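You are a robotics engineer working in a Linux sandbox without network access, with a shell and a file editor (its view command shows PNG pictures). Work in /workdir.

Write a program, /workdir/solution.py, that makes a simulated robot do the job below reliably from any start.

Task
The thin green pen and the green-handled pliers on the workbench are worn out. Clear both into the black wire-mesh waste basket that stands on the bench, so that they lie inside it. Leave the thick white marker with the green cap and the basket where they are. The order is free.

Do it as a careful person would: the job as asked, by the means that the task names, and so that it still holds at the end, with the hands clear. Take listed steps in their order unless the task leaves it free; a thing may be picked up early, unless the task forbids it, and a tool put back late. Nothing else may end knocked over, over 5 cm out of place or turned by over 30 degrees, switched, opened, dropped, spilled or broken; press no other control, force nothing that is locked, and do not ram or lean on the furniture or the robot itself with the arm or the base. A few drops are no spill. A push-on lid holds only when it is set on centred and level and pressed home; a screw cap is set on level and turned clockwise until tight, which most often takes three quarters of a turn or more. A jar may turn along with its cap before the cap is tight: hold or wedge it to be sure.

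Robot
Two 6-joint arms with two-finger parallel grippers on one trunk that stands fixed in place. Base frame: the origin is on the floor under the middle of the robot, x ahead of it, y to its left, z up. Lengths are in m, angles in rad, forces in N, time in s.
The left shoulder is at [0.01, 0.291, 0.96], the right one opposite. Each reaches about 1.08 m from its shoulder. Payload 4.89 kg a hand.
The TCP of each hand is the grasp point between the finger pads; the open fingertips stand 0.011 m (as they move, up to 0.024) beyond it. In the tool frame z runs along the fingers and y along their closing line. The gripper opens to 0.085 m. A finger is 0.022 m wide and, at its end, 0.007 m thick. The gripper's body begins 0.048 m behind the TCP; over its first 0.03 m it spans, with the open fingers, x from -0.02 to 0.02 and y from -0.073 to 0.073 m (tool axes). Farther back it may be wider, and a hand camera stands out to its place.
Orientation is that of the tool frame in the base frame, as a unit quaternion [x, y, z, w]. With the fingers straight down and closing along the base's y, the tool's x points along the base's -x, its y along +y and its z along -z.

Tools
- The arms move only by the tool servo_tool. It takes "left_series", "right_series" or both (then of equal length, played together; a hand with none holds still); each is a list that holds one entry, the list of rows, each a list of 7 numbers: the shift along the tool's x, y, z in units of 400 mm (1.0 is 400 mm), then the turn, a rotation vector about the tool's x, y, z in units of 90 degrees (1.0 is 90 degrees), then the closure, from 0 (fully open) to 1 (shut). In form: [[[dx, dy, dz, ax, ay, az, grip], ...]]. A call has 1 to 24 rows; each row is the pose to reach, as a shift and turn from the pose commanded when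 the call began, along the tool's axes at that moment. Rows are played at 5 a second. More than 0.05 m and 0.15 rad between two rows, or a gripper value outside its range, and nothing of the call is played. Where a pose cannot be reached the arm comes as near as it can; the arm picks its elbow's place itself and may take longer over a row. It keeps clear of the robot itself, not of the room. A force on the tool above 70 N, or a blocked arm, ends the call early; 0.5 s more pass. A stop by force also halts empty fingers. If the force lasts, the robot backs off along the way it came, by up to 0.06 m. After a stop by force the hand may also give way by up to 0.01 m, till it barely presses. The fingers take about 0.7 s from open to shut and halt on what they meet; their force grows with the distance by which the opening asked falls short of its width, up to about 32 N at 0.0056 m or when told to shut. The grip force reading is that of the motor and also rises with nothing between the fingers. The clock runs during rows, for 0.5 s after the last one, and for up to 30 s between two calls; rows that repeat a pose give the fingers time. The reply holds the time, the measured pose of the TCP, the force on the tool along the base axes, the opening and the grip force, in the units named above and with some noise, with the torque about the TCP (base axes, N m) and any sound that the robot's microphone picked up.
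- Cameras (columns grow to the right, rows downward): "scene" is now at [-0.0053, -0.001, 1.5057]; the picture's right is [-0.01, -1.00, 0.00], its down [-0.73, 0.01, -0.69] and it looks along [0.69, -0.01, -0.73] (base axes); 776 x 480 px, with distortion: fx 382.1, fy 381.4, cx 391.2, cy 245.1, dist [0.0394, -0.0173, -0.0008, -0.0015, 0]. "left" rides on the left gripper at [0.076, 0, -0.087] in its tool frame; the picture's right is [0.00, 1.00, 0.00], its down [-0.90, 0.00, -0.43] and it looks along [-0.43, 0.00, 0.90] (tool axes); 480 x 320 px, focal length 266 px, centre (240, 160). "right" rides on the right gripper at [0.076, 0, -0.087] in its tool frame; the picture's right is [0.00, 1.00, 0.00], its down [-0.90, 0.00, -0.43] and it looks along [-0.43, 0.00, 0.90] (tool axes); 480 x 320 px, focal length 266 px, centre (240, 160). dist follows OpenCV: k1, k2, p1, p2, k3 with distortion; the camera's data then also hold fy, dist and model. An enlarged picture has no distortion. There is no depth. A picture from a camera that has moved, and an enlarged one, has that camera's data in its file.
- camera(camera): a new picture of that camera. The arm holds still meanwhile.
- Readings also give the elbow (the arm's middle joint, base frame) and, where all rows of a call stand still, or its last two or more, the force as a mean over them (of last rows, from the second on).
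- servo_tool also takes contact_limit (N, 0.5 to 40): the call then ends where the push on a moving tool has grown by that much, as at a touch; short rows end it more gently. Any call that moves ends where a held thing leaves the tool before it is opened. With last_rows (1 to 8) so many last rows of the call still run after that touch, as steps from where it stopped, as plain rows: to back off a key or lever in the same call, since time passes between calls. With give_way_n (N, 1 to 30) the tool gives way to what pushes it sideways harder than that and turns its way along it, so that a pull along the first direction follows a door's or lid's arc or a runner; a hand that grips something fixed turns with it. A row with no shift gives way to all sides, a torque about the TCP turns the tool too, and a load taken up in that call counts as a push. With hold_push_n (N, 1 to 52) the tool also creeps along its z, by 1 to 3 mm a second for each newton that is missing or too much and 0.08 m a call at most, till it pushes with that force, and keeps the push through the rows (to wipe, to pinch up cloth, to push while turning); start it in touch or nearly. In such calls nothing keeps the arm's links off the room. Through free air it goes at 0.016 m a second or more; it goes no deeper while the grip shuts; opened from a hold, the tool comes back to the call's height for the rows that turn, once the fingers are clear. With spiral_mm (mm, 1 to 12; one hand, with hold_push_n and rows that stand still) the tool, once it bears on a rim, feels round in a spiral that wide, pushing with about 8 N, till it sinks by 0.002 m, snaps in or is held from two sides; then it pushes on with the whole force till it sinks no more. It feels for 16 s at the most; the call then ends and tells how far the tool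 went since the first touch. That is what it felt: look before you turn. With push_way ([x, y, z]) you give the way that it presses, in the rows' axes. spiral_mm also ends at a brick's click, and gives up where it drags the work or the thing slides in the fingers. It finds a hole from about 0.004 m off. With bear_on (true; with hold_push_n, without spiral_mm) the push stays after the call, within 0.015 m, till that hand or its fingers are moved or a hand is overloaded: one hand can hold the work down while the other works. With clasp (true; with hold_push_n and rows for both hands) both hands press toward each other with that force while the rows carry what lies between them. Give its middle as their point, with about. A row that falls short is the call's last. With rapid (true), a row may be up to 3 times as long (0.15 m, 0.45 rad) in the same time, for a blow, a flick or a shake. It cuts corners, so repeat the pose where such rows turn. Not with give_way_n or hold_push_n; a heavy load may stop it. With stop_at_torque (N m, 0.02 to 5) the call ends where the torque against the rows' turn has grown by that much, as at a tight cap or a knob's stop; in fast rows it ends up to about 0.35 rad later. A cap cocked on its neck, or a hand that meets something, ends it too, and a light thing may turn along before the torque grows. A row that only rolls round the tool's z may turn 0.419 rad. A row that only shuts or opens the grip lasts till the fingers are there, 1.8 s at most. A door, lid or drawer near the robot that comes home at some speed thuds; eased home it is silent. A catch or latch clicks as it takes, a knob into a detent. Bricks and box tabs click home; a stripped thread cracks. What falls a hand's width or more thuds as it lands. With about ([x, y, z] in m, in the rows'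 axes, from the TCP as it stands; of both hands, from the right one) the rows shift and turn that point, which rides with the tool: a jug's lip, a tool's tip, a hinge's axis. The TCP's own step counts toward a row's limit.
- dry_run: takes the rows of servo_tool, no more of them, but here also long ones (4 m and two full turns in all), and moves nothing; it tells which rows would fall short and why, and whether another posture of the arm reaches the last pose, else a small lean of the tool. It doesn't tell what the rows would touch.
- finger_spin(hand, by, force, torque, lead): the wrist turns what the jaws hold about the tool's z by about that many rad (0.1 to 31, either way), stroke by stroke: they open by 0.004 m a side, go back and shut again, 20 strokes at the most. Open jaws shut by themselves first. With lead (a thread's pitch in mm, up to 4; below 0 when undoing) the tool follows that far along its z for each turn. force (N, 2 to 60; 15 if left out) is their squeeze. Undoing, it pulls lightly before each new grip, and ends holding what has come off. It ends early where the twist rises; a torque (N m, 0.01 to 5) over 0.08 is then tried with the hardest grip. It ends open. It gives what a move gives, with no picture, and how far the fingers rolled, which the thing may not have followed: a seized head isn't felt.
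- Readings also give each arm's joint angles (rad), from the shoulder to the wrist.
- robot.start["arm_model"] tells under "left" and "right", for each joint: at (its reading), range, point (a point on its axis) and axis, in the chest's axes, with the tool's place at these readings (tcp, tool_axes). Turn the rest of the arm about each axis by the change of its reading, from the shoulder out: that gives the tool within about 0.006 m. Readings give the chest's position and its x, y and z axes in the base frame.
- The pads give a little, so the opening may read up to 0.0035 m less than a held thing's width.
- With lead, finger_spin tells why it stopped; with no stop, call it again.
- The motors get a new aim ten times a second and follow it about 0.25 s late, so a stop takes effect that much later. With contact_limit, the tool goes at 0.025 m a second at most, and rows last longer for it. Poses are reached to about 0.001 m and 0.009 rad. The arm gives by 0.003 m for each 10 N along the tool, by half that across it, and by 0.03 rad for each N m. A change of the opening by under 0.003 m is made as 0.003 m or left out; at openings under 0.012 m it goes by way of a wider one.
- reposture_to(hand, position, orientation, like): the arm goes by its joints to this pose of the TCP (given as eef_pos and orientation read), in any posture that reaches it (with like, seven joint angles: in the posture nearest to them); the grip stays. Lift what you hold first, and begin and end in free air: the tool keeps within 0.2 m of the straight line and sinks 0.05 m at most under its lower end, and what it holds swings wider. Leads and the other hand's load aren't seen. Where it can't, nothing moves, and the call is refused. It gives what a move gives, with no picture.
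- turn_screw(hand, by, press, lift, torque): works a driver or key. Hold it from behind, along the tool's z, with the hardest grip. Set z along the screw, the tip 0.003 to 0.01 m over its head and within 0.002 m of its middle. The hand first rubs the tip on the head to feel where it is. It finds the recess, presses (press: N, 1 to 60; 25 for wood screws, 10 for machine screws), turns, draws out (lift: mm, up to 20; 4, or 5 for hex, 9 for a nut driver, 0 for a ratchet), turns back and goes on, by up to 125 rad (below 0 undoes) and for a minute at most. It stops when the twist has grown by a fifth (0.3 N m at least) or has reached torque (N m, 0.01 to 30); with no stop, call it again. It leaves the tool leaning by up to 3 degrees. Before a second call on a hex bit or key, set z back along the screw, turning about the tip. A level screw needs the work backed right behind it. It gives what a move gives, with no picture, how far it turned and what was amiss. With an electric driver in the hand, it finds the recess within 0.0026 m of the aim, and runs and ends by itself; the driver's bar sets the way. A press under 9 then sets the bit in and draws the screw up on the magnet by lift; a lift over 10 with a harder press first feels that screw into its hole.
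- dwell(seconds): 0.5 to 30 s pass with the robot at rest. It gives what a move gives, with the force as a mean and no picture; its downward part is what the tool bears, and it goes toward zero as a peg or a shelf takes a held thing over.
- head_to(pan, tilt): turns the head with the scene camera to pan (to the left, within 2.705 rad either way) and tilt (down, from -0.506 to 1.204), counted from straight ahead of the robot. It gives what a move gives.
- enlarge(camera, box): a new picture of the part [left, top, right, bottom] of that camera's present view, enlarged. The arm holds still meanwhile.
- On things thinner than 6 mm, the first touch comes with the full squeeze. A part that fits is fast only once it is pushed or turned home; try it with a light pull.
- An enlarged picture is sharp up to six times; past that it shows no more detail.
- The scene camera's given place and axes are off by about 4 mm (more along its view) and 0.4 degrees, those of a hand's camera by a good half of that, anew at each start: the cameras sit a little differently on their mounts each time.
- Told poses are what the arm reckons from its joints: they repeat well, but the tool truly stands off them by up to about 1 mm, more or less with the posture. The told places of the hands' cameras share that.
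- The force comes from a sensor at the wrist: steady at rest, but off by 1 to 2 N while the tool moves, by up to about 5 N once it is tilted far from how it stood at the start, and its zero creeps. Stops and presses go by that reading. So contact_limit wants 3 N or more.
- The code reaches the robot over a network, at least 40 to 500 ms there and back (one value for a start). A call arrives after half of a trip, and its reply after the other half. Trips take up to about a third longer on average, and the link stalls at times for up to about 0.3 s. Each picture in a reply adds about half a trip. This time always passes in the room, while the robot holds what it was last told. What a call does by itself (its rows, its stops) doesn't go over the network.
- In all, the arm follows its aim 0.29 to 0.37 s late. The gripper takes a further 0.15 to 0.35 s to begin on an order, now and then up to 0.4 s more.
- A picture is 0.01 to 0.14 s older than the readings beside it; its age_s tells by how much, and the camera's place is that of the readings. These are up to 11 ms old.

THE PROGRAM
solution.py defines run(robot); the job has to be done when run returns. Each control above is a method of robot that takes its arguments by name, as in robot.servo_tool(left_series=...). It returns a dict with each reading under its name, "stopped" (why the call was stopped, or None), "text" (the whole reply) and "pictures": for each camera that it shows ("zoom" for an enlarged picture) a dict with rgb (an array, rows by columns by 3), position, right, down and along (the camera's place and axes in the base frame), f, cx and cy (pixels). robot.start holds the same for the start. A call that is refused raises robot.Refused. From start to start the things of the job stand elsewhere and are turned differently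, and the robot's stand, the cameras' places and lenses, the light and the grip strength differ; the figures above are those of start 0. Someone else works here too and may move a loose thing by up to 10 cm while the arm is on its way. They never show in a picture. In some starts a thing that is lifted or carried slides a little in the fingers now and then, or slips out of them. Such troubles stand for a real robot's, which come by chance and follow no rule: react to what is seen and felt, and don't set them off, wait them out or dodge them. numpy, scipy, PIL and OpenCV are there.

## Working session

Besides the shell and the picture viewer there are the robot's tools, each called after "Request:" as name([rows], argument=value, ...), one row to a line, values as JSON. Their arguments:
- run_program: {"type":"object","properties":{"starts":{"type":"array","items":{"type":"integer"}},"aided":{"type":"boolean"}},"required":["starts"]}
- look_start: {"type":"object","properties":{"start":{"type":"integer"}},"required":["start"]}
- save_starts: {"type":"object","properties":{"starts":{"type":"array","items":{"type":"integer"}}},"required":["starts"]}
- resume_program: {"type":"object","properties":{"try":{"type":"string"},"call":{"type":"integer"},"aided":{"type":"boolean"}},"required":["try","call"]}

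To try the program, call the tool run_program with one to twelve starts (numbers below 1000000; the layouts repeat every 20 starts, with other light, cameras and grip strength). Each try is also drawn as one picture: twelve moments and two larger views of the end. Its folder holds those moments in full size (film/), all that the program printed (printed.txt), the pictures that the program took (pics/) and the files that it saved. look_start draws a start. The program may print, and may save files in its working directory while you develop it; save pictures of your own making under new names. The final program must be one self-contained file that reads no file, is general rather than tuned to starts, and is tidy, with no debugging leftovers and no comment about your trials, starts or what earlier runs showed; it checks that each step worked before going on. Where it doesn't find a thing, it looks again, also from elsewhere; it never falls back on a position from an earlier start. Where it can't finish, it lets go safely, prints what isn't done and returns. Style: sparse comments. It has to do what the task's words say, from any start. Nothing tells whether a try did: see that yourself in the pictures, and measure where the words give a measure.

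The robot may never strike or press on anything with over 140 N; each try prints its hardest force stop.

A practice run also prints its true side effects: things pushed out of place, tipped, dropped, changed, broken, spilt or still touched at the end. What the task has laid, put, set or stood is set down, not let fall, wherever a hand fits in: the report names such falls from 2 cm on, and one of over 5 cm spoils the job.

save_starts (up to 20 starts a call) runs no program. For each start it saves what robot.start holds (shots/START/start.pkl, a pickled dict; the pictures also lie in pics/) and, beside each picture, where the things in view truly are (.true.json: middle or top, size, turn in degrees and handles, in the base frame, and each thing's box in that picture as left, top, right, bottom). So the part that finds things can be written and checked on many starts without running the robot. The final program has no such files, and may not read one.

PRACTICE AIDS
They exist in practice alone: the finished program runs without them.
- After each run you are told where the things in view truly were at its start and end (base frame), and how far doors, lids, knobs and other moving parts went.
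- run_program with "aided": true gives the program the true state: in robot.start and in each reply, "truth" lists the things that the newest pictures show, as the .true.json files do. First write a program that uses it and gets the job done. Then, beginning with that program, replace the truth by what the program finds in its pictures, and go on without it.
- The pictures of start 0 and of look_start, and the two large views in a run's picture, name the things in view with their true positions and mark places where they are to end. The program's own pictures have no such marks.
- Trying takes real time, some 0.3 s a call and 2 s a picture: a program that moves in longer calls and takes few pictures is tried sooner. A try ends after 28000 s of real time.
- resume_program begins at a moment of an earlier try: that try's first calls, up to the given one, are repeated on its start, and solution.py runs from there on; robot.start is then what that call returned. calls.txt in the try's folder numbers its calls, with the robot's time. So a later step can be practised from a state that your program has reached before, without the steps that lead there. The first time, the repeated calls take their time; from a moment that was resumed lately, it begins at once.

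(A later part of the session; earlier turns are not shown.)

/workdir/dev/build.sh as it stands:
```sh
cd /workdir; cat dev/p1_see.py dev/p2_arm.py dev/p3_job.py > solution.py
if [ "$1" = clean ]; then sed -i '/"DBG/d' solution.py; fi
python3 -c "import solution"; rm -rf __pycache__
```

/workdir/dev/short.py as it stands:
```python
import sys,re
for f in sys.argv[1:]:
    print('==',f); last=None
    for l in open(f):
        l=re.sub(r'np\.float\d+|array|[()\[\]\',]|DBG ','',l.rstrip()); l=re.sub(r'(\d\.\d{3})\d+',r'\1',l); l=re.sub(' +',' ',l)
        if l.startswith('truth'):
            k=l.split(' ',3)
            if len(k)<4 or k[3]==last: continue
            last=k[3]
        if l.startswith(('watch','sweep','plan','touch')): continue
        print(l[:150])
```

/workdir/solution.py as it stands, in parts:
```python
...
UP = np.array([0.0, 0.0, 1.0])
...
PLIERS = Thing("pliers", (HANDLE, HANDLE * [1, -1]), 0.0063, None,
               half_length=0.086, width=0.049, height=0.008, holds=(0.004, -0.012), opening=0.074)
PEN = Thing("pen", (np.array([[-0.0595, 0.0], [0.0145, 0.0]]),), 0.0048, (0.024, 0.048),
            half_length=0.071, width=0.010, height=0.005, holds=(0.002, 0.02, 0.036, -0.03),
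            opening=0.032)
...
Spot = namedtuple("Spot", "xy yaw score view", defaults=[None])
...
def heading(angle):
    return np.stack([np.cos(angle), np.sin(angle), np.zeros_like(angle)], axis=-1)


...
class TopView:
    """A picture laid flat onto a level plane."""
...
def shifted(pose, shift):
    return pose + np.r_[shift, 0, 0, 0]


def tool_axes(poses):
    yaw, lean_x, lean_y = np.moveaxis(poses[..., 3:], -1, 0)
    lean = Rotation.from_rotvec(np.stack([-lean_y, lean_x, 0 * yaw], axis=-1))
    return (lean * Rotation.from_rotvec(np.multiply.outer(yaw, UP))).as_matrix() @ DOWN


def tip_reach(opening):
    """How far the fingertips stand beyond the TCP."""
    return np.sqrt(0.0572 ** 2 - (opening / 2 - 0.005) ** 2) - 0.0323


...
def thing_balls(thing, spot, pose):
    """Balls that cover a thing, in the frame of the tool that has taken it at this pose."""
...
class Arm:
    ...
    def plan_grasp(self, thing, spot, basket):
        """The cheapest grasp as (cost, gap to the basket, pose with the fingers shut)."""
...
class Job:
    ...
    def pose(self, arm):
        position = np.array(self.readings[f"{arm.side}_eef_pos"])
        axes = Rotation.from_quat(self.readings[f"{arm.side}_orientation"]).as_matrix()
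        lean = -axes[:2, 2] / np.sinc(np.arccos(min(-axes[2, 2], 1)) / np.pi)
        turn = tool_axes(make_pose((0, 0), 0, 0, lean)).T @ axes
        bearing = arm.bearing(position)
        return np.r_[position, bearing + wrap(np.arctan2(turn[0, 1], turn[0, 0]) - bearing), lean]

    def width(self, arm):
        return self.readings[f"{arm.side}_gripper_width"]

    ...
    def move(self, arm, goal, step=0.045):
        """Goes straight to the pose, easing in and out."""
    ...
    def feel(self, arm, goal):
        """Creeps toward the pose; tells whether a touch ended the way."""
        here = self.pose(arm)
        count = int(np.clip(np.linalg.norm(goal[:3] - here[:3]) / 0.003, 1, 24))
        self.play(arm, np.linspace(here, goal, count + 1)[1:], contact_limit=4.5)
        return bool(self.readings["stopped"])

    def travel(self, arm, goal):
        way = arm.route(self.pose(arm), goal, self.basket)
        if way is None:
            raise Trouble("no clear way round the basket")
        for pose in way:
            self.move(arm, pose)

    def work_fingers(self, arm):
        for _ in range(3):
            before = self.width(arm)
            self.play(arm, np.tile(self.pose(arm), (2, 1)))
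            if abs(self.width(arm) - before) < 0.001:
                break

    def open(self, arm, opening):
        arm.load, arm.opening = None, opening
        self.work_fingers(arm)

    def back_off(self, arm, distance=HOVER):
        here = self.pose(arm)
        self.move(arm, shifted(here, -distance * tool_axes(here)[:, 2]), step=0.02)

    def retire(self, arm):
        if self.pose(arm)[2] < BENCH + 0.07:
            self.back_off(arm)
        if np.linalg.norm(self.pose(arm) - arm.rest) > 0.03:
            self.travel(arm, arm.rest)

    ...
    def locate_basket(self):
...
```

View /workdir/dev/b.png

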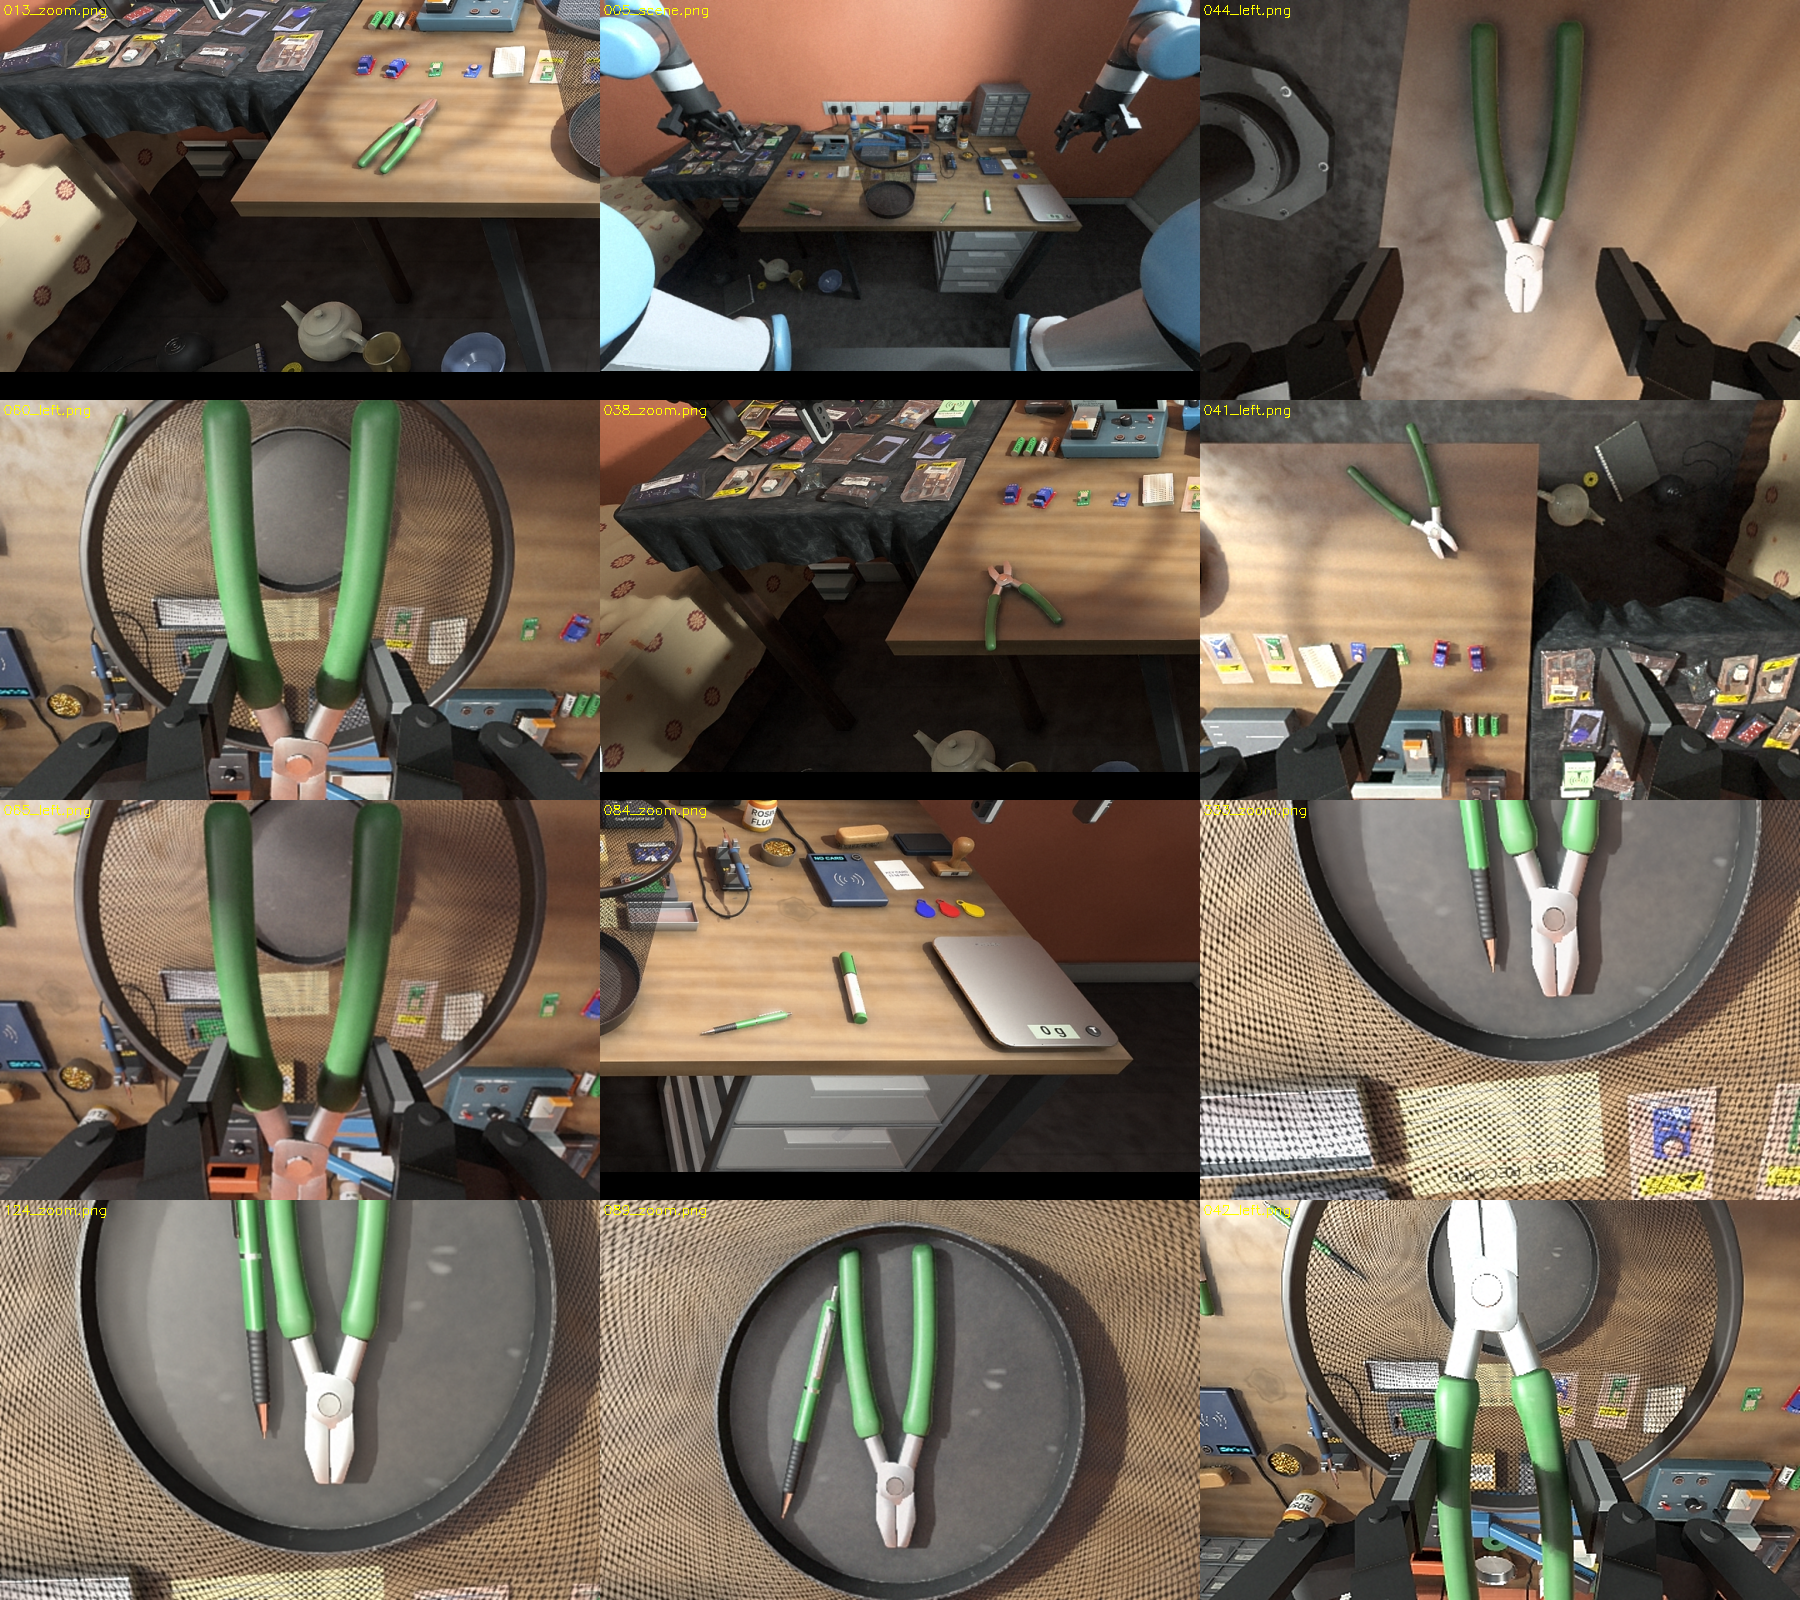

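```bash
cd /workdir; grep -h touch runs/006_start[23]/printed.txt; python3 dev/short.py runs/006_start1/printed.txt | sed -n '50,64p'
cat > dev/exp_head.py <<'E'


import builtins
_log = open("dbg.txt", "w")
np.set_printoptions(suppress=True, precision=4, linewidth=200)
def print(*a):
    builtins.print(*a, file=_log, flush=True)
    if not str(a[0]).startswith("DBG"): builtins.print(*a)
E
cat > dev/exp1.py <<'E'

def run(robot):
    job = Job(robot)
    for arm in job.arms: job.move(arm, arm.rest)
    job.locate_basket()
    for thing, arm in zip((PLIERS, PEN), job.arms):
        def tr(r=None):
            return [t for t in (r or job.readings)['truth'] if t['name'] == thing.name][0]
        def rep(tag):
            t = tr(); p = job.pose(arm)
            print('DBG', tag, job.readings['time_s'], round(p[2], 4), ((t['centre'] - p[:3]) @ tool_axes(p) * 1000).round(1), t['tilt'], job.width(arm), job.readings[arm.side + '_gripper_force'], job.readings[arm.side + '_contact_force'], job.readings[arm.side + '_ft_torque'], job.readings['stopped'])
        for hold in ((0.004, -0.015, 0.004) if thing is PLIERS else (0.002, 0.035)):
            try:
                th = thing._replace(holds=(hold,))
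                t = tr(robot.camera(camera='scene')); y = np.radians(t['yaw'])
                spot = Spot(np.array(t['centre'][:2]) + (.007 if thing is PLIERS else 0) * heading(y + np.pi / 2)[:2], y, 1, TopView(robot.start['pictures']['scene'], (0, .01, 0, .01), .78))
                arm.opening = thing.opening
                grasp = arm.plan_grasp(th, spot, job.basket)[2]
                touch = shifted(grasp, -UP * (tip_reach(thing.width) - tip_reach(thing.opening)))
                job.travel(arm, shifted(touch, 0.07 * UP)); job.move(arm, shifted(touch, 0.02 * UP)); job.feel(arm, shifted(touch, -0.008 * UP))
                grasp = shifted(grasp, (job.pose(arm)[2] - touch[2] + 0.001) * UP); job.move(arm, grasp); rep(f'open {hold}')
                arm.load = thing_balls(thing, spot, grasp); job.work_fingers(arm); rep('shut')
                for k in range(9):
                    job.move(arm, shifted(grasp, UP * (0.01, 0.025, 0.05, 0.05, 0.08, 0.05, 0.08, 0.05, 0.004)[k]), step=0.02); rep('lift')
            except Trouble as e:
                rep('lost')
            job.open(arm, thing.opening); job.back_off(arm)
        job.retire(arm)
E
sh dev/build.sh; cat dev/exp_head.py dev/exp1.py >> solution.py
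```

```text
DBG touch 0.0123 25.2
DBG touch -0.0 54.8
DBG touch -0.0002 118.0
DBG touch -0.0006 27.1
DBG touch -0.001 101.8
search pen 0.757 -0.173 1.715 0.551
hover 0.744 -0.174 1.705 0.782
grip 0.01 -0.000 0.000 -0.000 0.007 0.005 0.006 0.1 -0.6 -0.4
truth scene 293.0 pen 0.744 -0.175 0.84 98.0 1 waste 0.77 0.05 0.925 -90.0 0 pliers 0.759 0.051 0.792 0.0 1
truth right 304.4 pen 0.77 0.052 1.145 -1.0 18 waste 0.77 0.05 0.925 -90.0 0 pliers 0.759 0.051 0.792 0.0 1
over 0.769 0.053 0.0 0.536
release 0.77 0.023 0.88 0. 0.1 0. 0.853 0.859 0.859 0.866 0.866
low None 0.009 313.1
truth right 319.8 pen 0.763 0.021 0.789 2.0 18 waste 0.77 0.05 0.925 -90.0 0 pliers 0.759 0.051 0.792 0.0 1
inside pen 0.762 0.072 1.805 0.266
search pen 0.788 0.024 0.0 0.723
over 0.769 0.053 0.0 0.608
inside pen 0.762 0.074 1.817 0.267
search pen 0.788 0.024 0.0 0.724
over 0.769 0.053 0.0 0.613
```

Request:
run_program(starts=[1], aided=true)

```text
start 1: the program ran to its end; ended at 154 s after 96 calls; force stops 0; side effects: none; picture: runs/007_start1/film.png
truly, at the start (base frame, m): pen middle [0.753, -0.176, 0.785], turned 98.0 degrees; waste paper basket middle [0.77, 0.05, 0.925], turned -90.0 degrees; pliers middle [0.77, 0.424, 0.788], turned -19.0 degrees
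truly, at the end (base frame, m): pen middle [0.754, -0.173, 0.784], turned 102.0 degrees; waste paper basket middle [0.77, 0.05, 0.925], turned -90.0 degrees; pliers middle [0.836, 0.51, 0.788], turned 16.0 degrees
truly, parts that move: tester lid turns from 0 (shut) to 95 (open) degrees: -0 at the start, -0 to -0 on the way, -0 at the end; tester pressure plate slides from 0 (shut) to 12 (open) mm: -0 at the start, -0 to -0 on the way, -0 at the end; sprung holder jaw slides from 0 (shut) to 10 (open) mm: -0.2 at the start, -0.2 to -0.2 on the way, -0.2 at the end; small carton flap turns from 0 (shut) to 88 (open) degrees: 0 at the start, 0 to 0 on the way, 0 at the end
```

```bash
cd /workdir; python3 dev/short.py runs/007_start1/dbg.txt
```

```text
== runs/007_start1/dbg.txt
truth scene 8.2 pen 0.753 -0.176 0.785 98.0 0 waste 0.77 0.05 0.925 -90.0 0 pliers 0.77 0.424 0.788 -19.0 1
basket 0.788 0.053 0.0 0.687
open 0.004 20.6 0.812 -21. 89.9 24.5 1 0.074 0.0 -0.1 -0.4 -0.2 0.05 -0.02 0.01 None
shut 23.6 0.812 -20.9 89.8 24.5 1 0.0 19.7 0.3 0.1 -0.4 -0.01 0.03 0.0 None
lift 24.8 0.823 -20.7 89.3 36. 1 0.0 20.8 -0.1 -0.1 -0.3 0.0 -0.03 0.0 None
lift 26.1 0.838 -21.6 88.8 50.9 1 0.0 20.7 -0.1 0.1 -0.2 -0.01 -0.04 -0.02 None
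lift 27.4 0.863 -21.3 89.9 75.5 1 0.0 20.3 0.2 -0.1 -0.2 0.0 0.0 0.0 None
lift 28.5 0.863 -20.3 89.3 75.4 1 0.0 20.4 0.2 -0.5 -0.4 0.04 0.0 0.0 None
lift 30.0 0.893 -20.6 89.2 105.2 1 0.0 20.8 -0.1 0.0 -0.4 -0.02 -0.04 -0.01 None
lift 31.5 0.863 -21.5 89.8 75.6 1 0.0 20.4 -0.1 -0.3 0.4 0.05 -0.03 0.02 None
lift 33.0 0.892 -20.6 89.7 104.6 1 0.0 20.6 0.4 0.1 0.2 -0.02 0.04 -0.02 None
lift 34.5 0.863 -20.9 89.5 75.3 1 0.0 20.1 -0.3 0.0 0.8 -0.01 -0.04 0.01 None
lift 36.2 0.817 -21.1 88.9 30.3 1 0.0 20.5 0.2 -0.6 0.1 0.05 0.01 0.02 None
open -0.015 49.3 0.801 -15.2 -7.1 13.9 1 0.073 0.0 -0.3 -0.2 0.2 0.02 -0.04 0.0 None
shut 52.5 0.802 -16.2 -7.6 14. 1 0.053 26.0 0.1 -0.1 -0.3 0.02 -0.02 0.01 None
lift 53.6 0.811 -15.4 -7.8 14.6 1 0.053 26.1 0.0 0.3 -2.1 -0.05 -0.01 -0.02 None
lift 54.9 0.826 -15.5 -7.9 14.6 1 0.053 26.1 0.3 0.1 -1.9 -0.01 0.03 -0.02 None
lift 56.2 0.851 -16.5 -7.5 14.7 1 0.053 26.2 0.4 -0.1 -2.5 -0.01 0.04 0.01 None
lift 57.3 0.852 -16.5 -7.4 15. 1 0.053 25.4 0.0 0.0 -2.1 -0.04 -0.01 -0.01 None
lift 58.8 0.882 -16.3 -7.5 14.5 0 0.053 25.3 0.2 -0.1 -2.1 0.01 0.02 -0.02 None
lift 60.3 0.851 -16. -7.5 14.6 1 0.053 25.3 0.4 0.4 -1.9 -0.05 0.03 0.01 None
lift 61.9 0.881 -16.1 -7.5 15. 1 0.053 25.6 0.4 -0.2 -2.4 0.03 0.07 0.0 None
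lift 63.4 0.851 -15.7 -7.7 14.8 0 0.053 25.6 -0.1 -0.2 -1.7 0.03 -0.02 0.02 None
lift 65.1 0.806 -16.5 -8.2 15.4 0 0.053 25.9 0.0 -0.1 -2.0 0.02 0.0 0.0 None
open 0.004 76.1 0.801 3.8 -7.3 13.4 1 0.074 0.1 0.4 -0.1 -0.2 0.02 0.04 0.01 None
shut 79.4 0.801 4.2 -8.6 13.7 1 0.049 26.0 0.3 0.3 -0.4 -0.01 0.04 -0.01 None
lift 80.5 0.811 4.2 -8.3 13.5 1 0.049 25.8 0.1 -0.2 -2.4 0.02 -0.04 0.0 None
lift 81.8 0.826 4. -7.7 14.3 1 0.049 25.7 -0.5 -0.4 -2.4 0.08 -0.11 -0.03 None
lift 83.2 0.851 4.3 -7.4 13.9 2 0.049 25.9 -0.2 -0.5 -1.9 0.07 -0.06 -0.02 None
lift 84.3 0.851 4.8 -8.2 13.7 1 0.049 25.4 0.6 -0.4 -2.1 0.07 0.05 -0.01 None
lost 85.6 0.881 -7.3 -6.6 93.3 1 0.0 12.4 0.2 -0.3 0.2 0.04 -0.01 0.0 stopped in row 4 left hand: the held thing left the tool; the commanded pose is 
open 0.002 104.8 0.805 2.5 -0. 20.8 0 0.031 0.1 0.3 0.2 -0.5 -0.04 0.04 -0.01 None
shut 107.6 0.805 2.6 -1. 20.8 4 0.01 25.7 -0.1 0.0 -0.3 -0.03 -0.01 -0.02 None
lift 108.7 0.816 2.5 -1. 21. 3 0.01 25.9 -0.5 0.2 -0.1 -0.03 -0.09 -0.02 None
lift 110.2 0.830 2.5 -1.2 21.2 3 0.01 26.2 -0.6 -0.2 0.3 0.05 -0.09 -0.01 None
lift 111.7 0.856 2.7 -1. 20.6 3 0.01 25.6 -0.6 0.3 -0.7 -0.06 -0.08 -0.02 None
lift 112.8 0.855 2.5 -1.1 21.1 4 0.01 25.9 -0.5 0.2 0.0 -0.04 -0.08 -0.02 None
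lift 114.3 0.886 2.5 -1.3 20.5 3 0.01 25.6 -0.4 -0.4 -0.7 0.06 -0.06 -0.02 None
lift 115.8 0.855 2.7 -1.1 20.8 3 0.01 25.4 0.1 0.1 0.7 -0.01 0.02 0.0 None
lift 117.3 0.885 2.5 -0.9 21.3 4 0.01 25.4 0.4 0.1 0.5 -0.02 0.05 -0.02 None
lift 118.9 0.856 2.5 -0.8 21.2 3 0.01 25.7 -0.4 0.0 0.0 0.0 -0.07 -0.01 None
lift 120.6 0.809 3.1 -0.8 21.1 3 0.01 25.8 -0.1 0.4 -0.2 -0.06 -0.02 -0.01 None
open 0.035 131.9 0.807 34.3 0.1 17.9 54 0.031 0.2 -0.8 -0.6 -0.1 0.09 -0.13 -0.04 None
shut 134.7 0.807 34.3 0.1 17.9 49 0.009 25.8 -1.0 -0.3 0.1 0.05 -0.15 -0.04 None
lift 135.8 0.817 34.7 -0.3 17.6 49 0.009 25.8 -0.5 -0.9 -1.0 0.15 -0.08 -0.03 None
lift 137.1 0.831 34.9 0. 17.9 49 0.009 25.3 -1.2 0.4 -0.8 -0.04 -0.17 -0.04 None
lift 138.4 0.857 34.7 0. 17.4 49 0.009 25.8 -0.7 0.0 -0.8 0.03 -0.1 -0.03 None
lift 139.6 0.857 35. -0.7 17.4 49 0.009 25.5 -1.5 -0.2 -0.3 0.04 -0.22 -0.05 None
lift 141.1 0.886 34.8 -0.7 17.8 49 0.009 25.5 -0.6 -0.8 -0.7 0.13 -0.09 -0.02 None
lift 142.6 0.857 34.3 -0.3 17.5 49 0.009 25.6 -0.3 -0.5 -0.1 0.08 -0.05 -0.02 None
lost 143.9 0.887 42.8 3.1 96.7 36 0.0 21.2 -0.4 0.0 -0.7 0.02 -0.07 -0.04 stopped in row 4 right hand: the held thing left the tool; the commanded pos
```

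Request:
run_program(starts=[0,4,6,21], aided=true)

```text
start 0: the program ran to its end; ended at 160 s after 102 calls; force stops 0; side effects: none; picture: runs/008_start0/film.png
truly, at the start (base frame, m): pen middle [0.598, -0.374, 0.785], turned -93.0 degrees; waste paper basket middle [0.683, -0.034, 0.925], turned -172.0 degrees; pliers middle [0.714, 0.348, 0.788], turned -177.0 degrees
truly, at the end (base frame, m): pen middle [0.592, -0.373, 0.784], turned -93.0 degrees; waste paper basket middle [0.683, -0.034, 0.925], turned -172.0 degrees; pliers middle [0.715, 0.353, 0.788], turned -177.0 degrees
truly, parts that move: tester lid turns from 0 (shut) to 95 (open) degrees: -0 at the start, -0 to -0 on the way, -0 at the end; tester pressure plate slides from 0 (shut) to 12 (open) mm: -0 at the start, -0 to -0 on the way, -0 at the end; sprung holder jaw slides from 0 (shut) to 10 (open) mm: -0.2 at the start, -0.2 to -0.2 on the way, -0.2 at the end; kitchen scale tare button slides from 0 (shut) to 2 (open) mm: -0 at the start, -0 to -0 on the way, -0 at the end; top drawer unit drawer slides from 0 (shut) to 328 (open) mm: 0 at the start, 0 to 0 on the way, 0 at the end

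start 4: the program ran to its end; ended at 162 s after 102 calls; force stops 0; side effects: none; picture: runs/008_start4/film.png
truly, at the start (base frame, m): pen middle [0.684, -0.254, 0.785], turned 50.0 degrees; waste paper basket middle [0.72, 0.0, 0.925], turned -90.0 degrees; pliers middle [0.749, 0.192, 0.788], turned 180.0 degrees
truly, at the end (base frame, m): pen middle [0.64, -0.186, 0.785], turned 52.0 degrees; waste paper basket middle [0.72, 0.0, 0.925], turned -90.0 degrees; pliers middle [0.75, 0.213, 0.788], turned 177.0 degrees
truly, parts that move: small carton flap turns from 0 (shut) to 88 (open) degrees: 0 at the start, 0 to 0 on the way, 0 at the end; voltage dial turns from 0 (shut) to 270 (open) degrees: 0 at the start, 0 to 0 on the way, 0 at the end; tester lid turns from 0 (shut) to 95 (open) degrees: -0 at the start, -0 to -0 on the way, -0 at the end; tester pressure plate slides from 0 (shut) to 12 (open) mm: -0 at the start, -0 to -0 on the way, -0 at the end; sprung holder jaw slides from 0 (shut) to 10 (open) mm: -0.2 at the start, -0.2 to -0.2 on the way, -0.2 at the end; brass wool slides from 0 (shut) to 8 (open) mm: -0 at the start, -0 to -0 on the way, -0 at the end; top drawer unit drawer slides from 0 (shut) to 328 (open) mm: 0 at the start, 0 to 0 on the way, 0 at the end

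start 6: the program ran to its end; ended at 131 s after 84 calls; force stops 0; side effects: none; picture: runs/008_start6/film.png
truly, at the start (base frame, m): pen middle [0.589, -0.205, 0.785], turned 43.0 degrees; waste paper basket middle [0.67, 0.0, 0.925], turned -90.0 degrees; pliers middle [0.661, 0.298, 0.788], turned 52.0 degrees
truly, at the end (base frame, m): pen middle [0.593, -0.208, 0.784], turned 43.0 degrees; waste paper basket middle [0.67, 0.0, 0.925], turned -90.0 degrees; pliers middle [0.604, 0.347, 0.788], turned 42.0 degrees; marker pen middle [0.66, -0.43, 0.789], turned -10.0 degrees
truly, parts that move: tester lid turns from 0 (shut) to 95 (open) degrees: -0 at the start, -0 to -0 on the way, -0 at the end; tester pressure plate slides from 0 (shut) to 12 (open) mm: -0 at the start, -0 to -0 on the way, -0 at the end; voltage dial turns from 0 (shut) to 270 (open) degrees: 0 at the start, 0 to 0 on the way, 0 at the end; sprung holder jaw slides from 0 (shut) to 10 (open) mm: -0.2 at the start, -0.2 to -0.2 on the way, -0.2 at the end; small carton flap turns from 0 (shut) to 88 (open) degrees: 0 at the start, 0 to 0 on the way, 0 at the end; top drawer unit drawer slides from 0 (shut) to 328 (open) mm: 0 at the start, 0 to 0 on the way, 0 at the end

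start 21: the program ran to its end; ended at 155 s after 96 calls; force stops 0; side effects: none; picture: runs/008_start21/film.png
truly, at the start (base frame, m): pen middle [0.753, -0.176, 0.785], turned 98.0 degrees; waste paper basket middle [0.77, 0.05, 0.925], turned -90.0 degrees; pliers middle [0.77, 0.424, 0.788], turned -19.0 degrees
truly, at the end (base frame, m): pen middle [0.692, -0.214, 0.785], turned 111.0 degrees; waste paper basket middle [0.77, 0.05, 0.925], turned -90.0 degrees; pliers middle [0.772, 0.419, 0.788], turned -21.0 degrees
truly, parts that move: tester lid turns from 0 (shut) to 95 (open) degrees: -0 at the start, -0 to -0 on the way, -0 at the end; tester pressure plate slides from 0 (shut) to 12 (open) mm: -0 at the start, -0 to -0 on the way, -0 at the end; small carton flap turns from 0 (shut) to 88 (open) degrees: 0 at the start, 0 to 0 on the way, 0 at the end; brass wool slides from 0 (shut) to 8 (open) mm: -0 at the start, -0 to -0 on the way, -0 at the end; top drawer unit drawer slides from 0 (shut) to 328 (open) mm: 0 at the start, 0 to 0 on the way, 0 at the end
```

```bash
cd /workdir; for i in 0 4 6 21; do python3 dev/short.py runs/008_start$i/dbg.txt | awk '/^==/{print} /^open/{printf "\nhold %s: ",$2} /^shut/{printf "w %s F %s | %s,%s/%s ",$8,$9,$4,$6,$7} /^lift/{printf "%.0f,%.0f/%s ",$4,$6,$7} /^lost/{printf "LOST"}'; echo; done
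```

```text
== runs/008_start0/dbg.txt

hold 0.004: w 0.049 F 31.8 | -4.1,14.7/1 -3,15/1 -4,14/1 -3,15/1 -4,16/1 -4,14/1 -4,15/1 -4,14/1 -4,14/1 -4,15/1 
hold -0.015: w 0.053 F 31.7 | 15.1,14.5/1 15,15/1 15,15/1 15,15/1 15,16/1 15,14/1 15,15/1 15,15/1 15,15/0 15,15/0 
hold 0.004: w 0.049 F 31.8 | -4.6,14.5/1 -5,15/1 -4,14/1 -4,14/1 -4,15/1 -4,15/1 -5,14/1 -4,15/1 -4,15/1 -4,15/1 
hold 0.002: w 0.009 F 32.0 | -1.9,20.5/3 -2,20/3 -2,20/3 -2,21/3 -2,21/3 -2,21/2 -2,21/3 -2,21/3 -2,21/3 -2,21/2 
hold 0.035: w 0.009 F 31.9 | -35.3,21.9/54 -36,22/55 -36,22/55 -35,22/54 -35,22/55 -35,22/55 -35,22/55 -35,22/54 -36,22/55 -36,21/55 
== runs/008_start4/dbg.txt

hold 0.004: w 0.049 F 23.5 | -3.2,17.7/1 -4,18/1 -3,18/1 -4,18/1 -4,18/1 -4,17/1 -3,18/1 -4,18/1 -3,18/1 -4,18/2 
hold -0.015: w 0.053 F 24.3 | 15.8,19.9/1 16,20/1 16,21/1 16,21/1 16,20/1 16,20/1 16,21/1 16,21/0 16,20/0 16,20/1 
hold 0.004: w 0.049 F 23.8 | -4.6,15.9/1 -5,16/1 -5,15/1 -5,16/1 -5,16/1 -5,16/1 -5,16/1 -5,16/1 -5,16/1 -5,16/1 
hold 0.002: w 0.0 F 19.4 | -22.,20.7/179 -22,30/179 -22,46/179 -22,70/179 -22,70/179 -22,101/179 -22,70/179 -20,102/179 -22,70/179 -21,25/179 
hold 0.035: w 0.009 F 23.6 | 31.6,10.1/177 32,10/177 31,10/177 32,10/177 32,10/178 32,10/177 32,10/177 32,10/178 31,10/178 32,10/177 
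== runs/008_start6/dbg.txt

hold 0.004: w 0.049 F 31.8 | 3.7,14.7/1 4,15/1 4,15/1 4,15/1 4,15/1 4,15/1 4,15/1 LOST
hold -0.015: w 0.0 F 22.0 | -13.9,30.9/179 LOST
hold 0.004: w 0.0 F 22.3 | 3.2,31.7/180 LOST
hold 0.002: w 0.01 F 31.1 | 1.7,19.9/1 2,20/2 2,20/1 2,20/2 2,20/1 2,20/1 2,20/1 2,20/1 2,19/2 2,19/1 
hold 0.035: w 0.009 F 31.7 | 33.8,17.3/55 34,17/55 34,17/55 34,17/54 35,18/54 34,17/55 34,17/55 34,17/54 34,18/55 33,17/55 
== runs/008_start21/dbg.txt

hold 0.004: w 0.049 F 29.0 | 3.9,14.8/1 4,14/1 4,15/1 3,15/1 3,15/1 3,15/1 3,15/1 3,15/1 3,15/1 4,15/1 
hold -0.015: w 0.053 F 28.4 | -14.7,14.6/1 -15,16/1 -15,16/1 -15,15/1 -15,15/1 -15,15/1 -15,16/1 -14,15/0 -14,16/1 -14,15/0 
hold 0.004: w 0.049 F 29.0 | 4.4,15.5/1 5,15/1 LOST
hold 0.002: w 0.0 F 22.3 | 29.7,20.5/179 30,31/179 31,46/179 30,72/179 30,70/179 31,100/179 30,71/179 30,101/179 30,71/179 30,25/179 
hold 0.035: w 0.009 F 28.2 | -35.9,20.7/180 -36,21/179 -36,21/179 -36,21/179 -36,21/179 -36,21/179 -36,20/179 -36,21/179 -36,21/179 -36,21/179 
```

```bash
cd /workdir && ls dev runs && cat dev/build.sh && cat dev/p1_see.py
```

```text
dev:
a.png
armm.py
b.png
base.py
build.sh
exp1.py
exp_head.py
geo.py
m0.png
m1.png
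m2.png
m3.png
m4.png
mont.py
mt.py
opt.py
p1_see.py
p2_arm.py
p3_job.py
short.py
t1.py
t2.py

runs:
002_start0
003_start0
004_start8
006_start1
006_start2
006_start3
006_start4
006_start5
006_start6
007_start1
008_start0
008_start21
008_start4
008_start6
cd /workdir; cat dev/p1_see.py dev/p2_arm.py dev/p3_job.py > solution.py
if [ "$1" = clean ]; then sed -i '/"DBG/d' solution.py; fi
python3 -c "import solution"; rm -rf __pycache__
"""Clears the green pen and the green-handled pliers into the mesh waste basket."""
from collections import namedtuple
from itertools import product

import cv2
import numpy as np
from scipy.spatial.transform import Rotation

BENCH = 0.78
BENCH_AREA = (0.40, 1.15, -0.85, 0.85)
UP = np.array([0.0, 0.0, 1.0])

# The basket's rings: radius, height over the bench, half thickness, half height.
RIM = (0.126, 0.283, 0.004, 0.007)
FOOT = (0.105, 0.015, 0.002, 0.015)
BASKET_FLOOR = 0.004

# Shapes in a thing's own frame, x toward its tip. Strokes are its green parts' middle lines.
Thing = namedtuple("Thing", "name strokes radius dark half_length width height holds opening")
HANDLE = np.array([[-0.074, 0.0195], [-0.045, 0.020], [-0.020, 0.019], [0.012, 0.0145]])
PLIERS = Thing("pliers", (HANDLE, HANDLE * [1, -1]), 0.0063, None,
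               half_length=0.086, width=0.049, height=0.008, holds=(0.004, -0.012), opening=0.074)
PEN = Thing("pen", (np.array([[-0.0595, 0.0], [0.0145, 0.0]]),), 0.0048, (0.024, 0.048),
            half_length=0.071, width=0.010, height=0.005, holds=(0.002, 0.02, 0.036, -0.03),
            opening=0.032)

THING_SEEN = 0.55
THING_SEEN_INSIDE = 0.35
BASKET_SEEN = 0.36

Spot = namedtuple("Spot", "xy yaw score view", defaults=[None])


def unit(v):
    return v / np.linalg.norm(v, axis=-1, keepdims=True)


def heading(angle):
    return np.stack([np.cos(angle), np.sin(angle), np.zeros_like(angle)], axis=-1)


def wrap(angle):
    return (angle + np.pi) % (2 * np.pi) - np.pi


def lattice(*axes):
    return np.stack(np.meshgrid(*axes, indexing="ij"), axis=-1).reshape(-1, len(axes))


def span(half, step):
    return np.arange(-round(half / step), round(half / step) + 1) * step


def around(xy, half):
    return xy[0] - half, xy[0] + half, xy[1] - half, xy[1] + half


# ---------------------------------------------------------------- seeing

def project(picture, points):
    """Pixel columns and rows of base-frame points; far outside for those behind the camera."""
    ray = points - picture["position"]
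    depth = np.maximum(ray @ picture["along"], 1e-3)
    x = np.clip(ray @ picture["right"] / depth, -1.7, 1.7)
    y = np.clip(ray @ picture["down"] / depth, -1.2, 1.2)
    if picture.get("dist") is not None:
        k1, k2, p1, p2, k3 = picture["dist"]
        r = x * x + y * y
        x, y = (x * k + 2 * p1 * x * y + p2 * (r + 2 * x * x),
                y * k + 2 * p2 * x * y + p1 * (r + 2 * y * y))
    return picture["f"] * x + picture["cx"], picture.get("fy", picture["f"]) * y + picture["cy"]


def colours(picture, points, blur):
    """Colours at a 2-D array of points, and which of the points are in the picture."""
    image = cv2.GaussianBlur(np.asarray(picture["rgb"], np.float32), (0, 0), blur)
    u, v = project(picture, points)
    shown = (u > 1) & (u < image.shape[1] - 1) & (v > 1) & (v < image.shape[0] - 1)
    return cv2.remap(image, np.float32(u - 0.5), np.float32(v - 0.5), cv2.INTER_LINEAR), shown


def ring_contrast(picture, centres, ring, gap):
    """How well the two outlines of a black ring show at each of the centres."""
    radius, height, half_thick, half_high = ring
    out = heading(np.linspace(0, 2 * np.pi, 60, endpoint=False))
    line = np.c_[centres, np.full(len(centres), BENCH + height)][:, None] + radius * out
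    ray = line - picture["position"]
    across = unit(np.cross(ray, np.cross(UP, out)))
    half = np.hypot(half_thick * np.sum(across * out, axis=-1), half_high * across[..., 2])
    blur = max(0.6, 0.5 * gap * picture["f"] / np.linalg.norm(ray, axis=-1).mean())
    total = 0
    for side in (-1, 1):
        on, _ = colours(picture, line + side * across * np.maximum(half - gap, 0)[..., None], blur)
        off, shown = colours(picture, line + side * across * (half + gap)[..., None], blur)
        lighter = 2 * (off.max(-1) - on.max(-1)) - 1.3 * (off.min(-1) - on.min(-1))
        black = np.exp(-(np.ptp(on, axis=-1) / 70) ** 2)
        total = total + np.mean(shown * black * np.tanh(lighter / 90), axis=1) / 2
    return total


def find_basket(picture, area):
    def best(centres, gap):
        score = (ring_contrast(picture, centres, RIM, gap)
                 + ring_contrast(picture, centres, FOOT, gap))
        return centres[score.argmax()], score.max()

    xy, _ = best(lattice(np.arange(*area[:2], 0.008), np.arange(*area[2:], 0.008)), 0.007)
    xy, score = best(xy + lattice(span(0.012, 0.002), span(0.012, 0.002)), 0.004)
    xy, _ = best(xy + lattice(span(0.003, 0.0005), span(0.003, 0.0005)), 0.002)
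    return Spot(xy, 0.0, score)


def stroke_distance(thing, points):
    """Distance of points in the thing's frame from its green parts; below zero inside them."""
    nearest = np.inf
    for stroke in thing.strokes:
        for a, b in zip(stroke, stroke[1:]):
            t = np.clip((points - a) @ (b - a) / np.sum((b - a) ** 2), 0, 1)
            nearest = np.minimum(nearest, np.linalg.norm(points - a - t[..., None] * (b - a), axis=-1))
    return nearest - thing.radius


class TopView:
    """A picture laid flat onto a level plane."""

    def __init__(self, picture, area, z):
        self.origin, self.cell = np.array([area[0], area[2]]), 0.001
        xs, ys = np.arange(*area[:2], self.cell), np.arange(*area[2:], self.cell)
        points = lattice(xs, ys, [z]).reshape(len(xs), len(ys), 3)
        rgb, shown = colours(picture, points, 0.6)
        red, green, blue = np.moveaxis(rgb, -1, 0)
        excess = np.minimum(green - red, green - blue - 0.15 * green) / (green + 20)
        self.xy = points[..., :2]
        self.green = cv2.GaussianBlur(np.float32(np.clip(excess / 0.14, 0, 1) * shown), (0, 0), 0.8)
        self.light = rgb.max(-1)
        self.clutter = np.float32(shown & ~((red > green) & (green > blue) & (red > 1.2 * blue)))

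    def read(self, layer, places, points):
        """The layer's mean over points of a thing's frame, for each place (x, y, yaw)."""
        x, y, yaw = np.float32(places - np.r_[self.origin, 0]).T[:, :, None]
        a, b = np.float32(points).T
        rows = (x + np.cos(yaw) * a - np.sin(yaw) * b) / self.cell
        columns = (y + np.sin(yaw) * a + np.cos(yaw) * b) / self.cell
        return cv2.remap(layer, columns, rows, cv2.INTER_LINEAR).mean(axis=1)

    def matcher(self, thing, step):
        points = lattice(span(0.1, step), span(0.04, step))
        distance = stroke_distance(thing, points)
        inside, beside = points[distance < 0], points[(distance > 0.001) & (distance < 0.009)]

        def score(places):
            value = self.read(self.green, places, inside) - self.read(self.green, places, beside)
            if thing.dark:
                along = np.linspace(*thing.dark, 6)
                grip = self.read(self.light, places, lattice(along, [-0.0015, 0.0015]))
                barrel = self.read(self.light, places, inside[::5])
                value *= np.interp(grip / (barrel + 1), [0.7, 1.0], [1, 0.5])
            return value
        return score

    def fit(self, thing):
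        seeds = self.xy[::3, ::3][self.green[::3, ::3] > 0.5]
        seeds = seeds[::1 + len(seeds) // 4000]
        if not len(seeds):
            return Spot(self.origin, 0.0, 0.0)
        rough, fine = self.matcher(thing, 0.004), self.matcher(thing, 0.0015)
        a, b = thing.strokes[0].mean(axis=0)
        guesses = []
        for yaw in np.radians(np.arange(0, 360, 5)):
            middles = seeds - (a * heading(yaw) + b * heading(yaw + np.pi / 2))[:2]
            places = np.c_[middles, np.full(len(seeds), yaw)]
            score = rough(places)
            guesses.append((score.max(), *places[score.argmax()]))
        spots = []
        for _, *place in sorted(guesses)[-5:]:
            for step, turn in ((0.0015, 0.02), (0.0004, 0.005)):
                places = place + lattice(span(3 * step, step), span(3 * step, step), span(3 * turn, turn))
                score = fine(places)
                place = places[score.argmax()]
            spots.append(Spot(place[:2], wrap(place[2]), score.max(), self))
        return max(spots, key=lambda spot: spot.score)

    def erase(self, thing, spot):
        axes = heading(spot.yaw + np.array([0, np.pi / 2]))[:, :2]
        green = self.green > 0
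        self.green[green] *= stroke_distance(thing, (self.xy[green] - spot.xy) @ axes.T) > 0.002


def find_thing(picture, thing, area, ground=BENCH):
    view = TopView(picture, area, ground + thing.height)
    if thing is PEN:
        # One handle of the pliers looks much like the pen's barrel.
        pliers = view.fit(PLIERS)
        if pliers.score > THING_SEEN:
            view.erase(PLIERS, pliers)
    return view.fit(thing)
```

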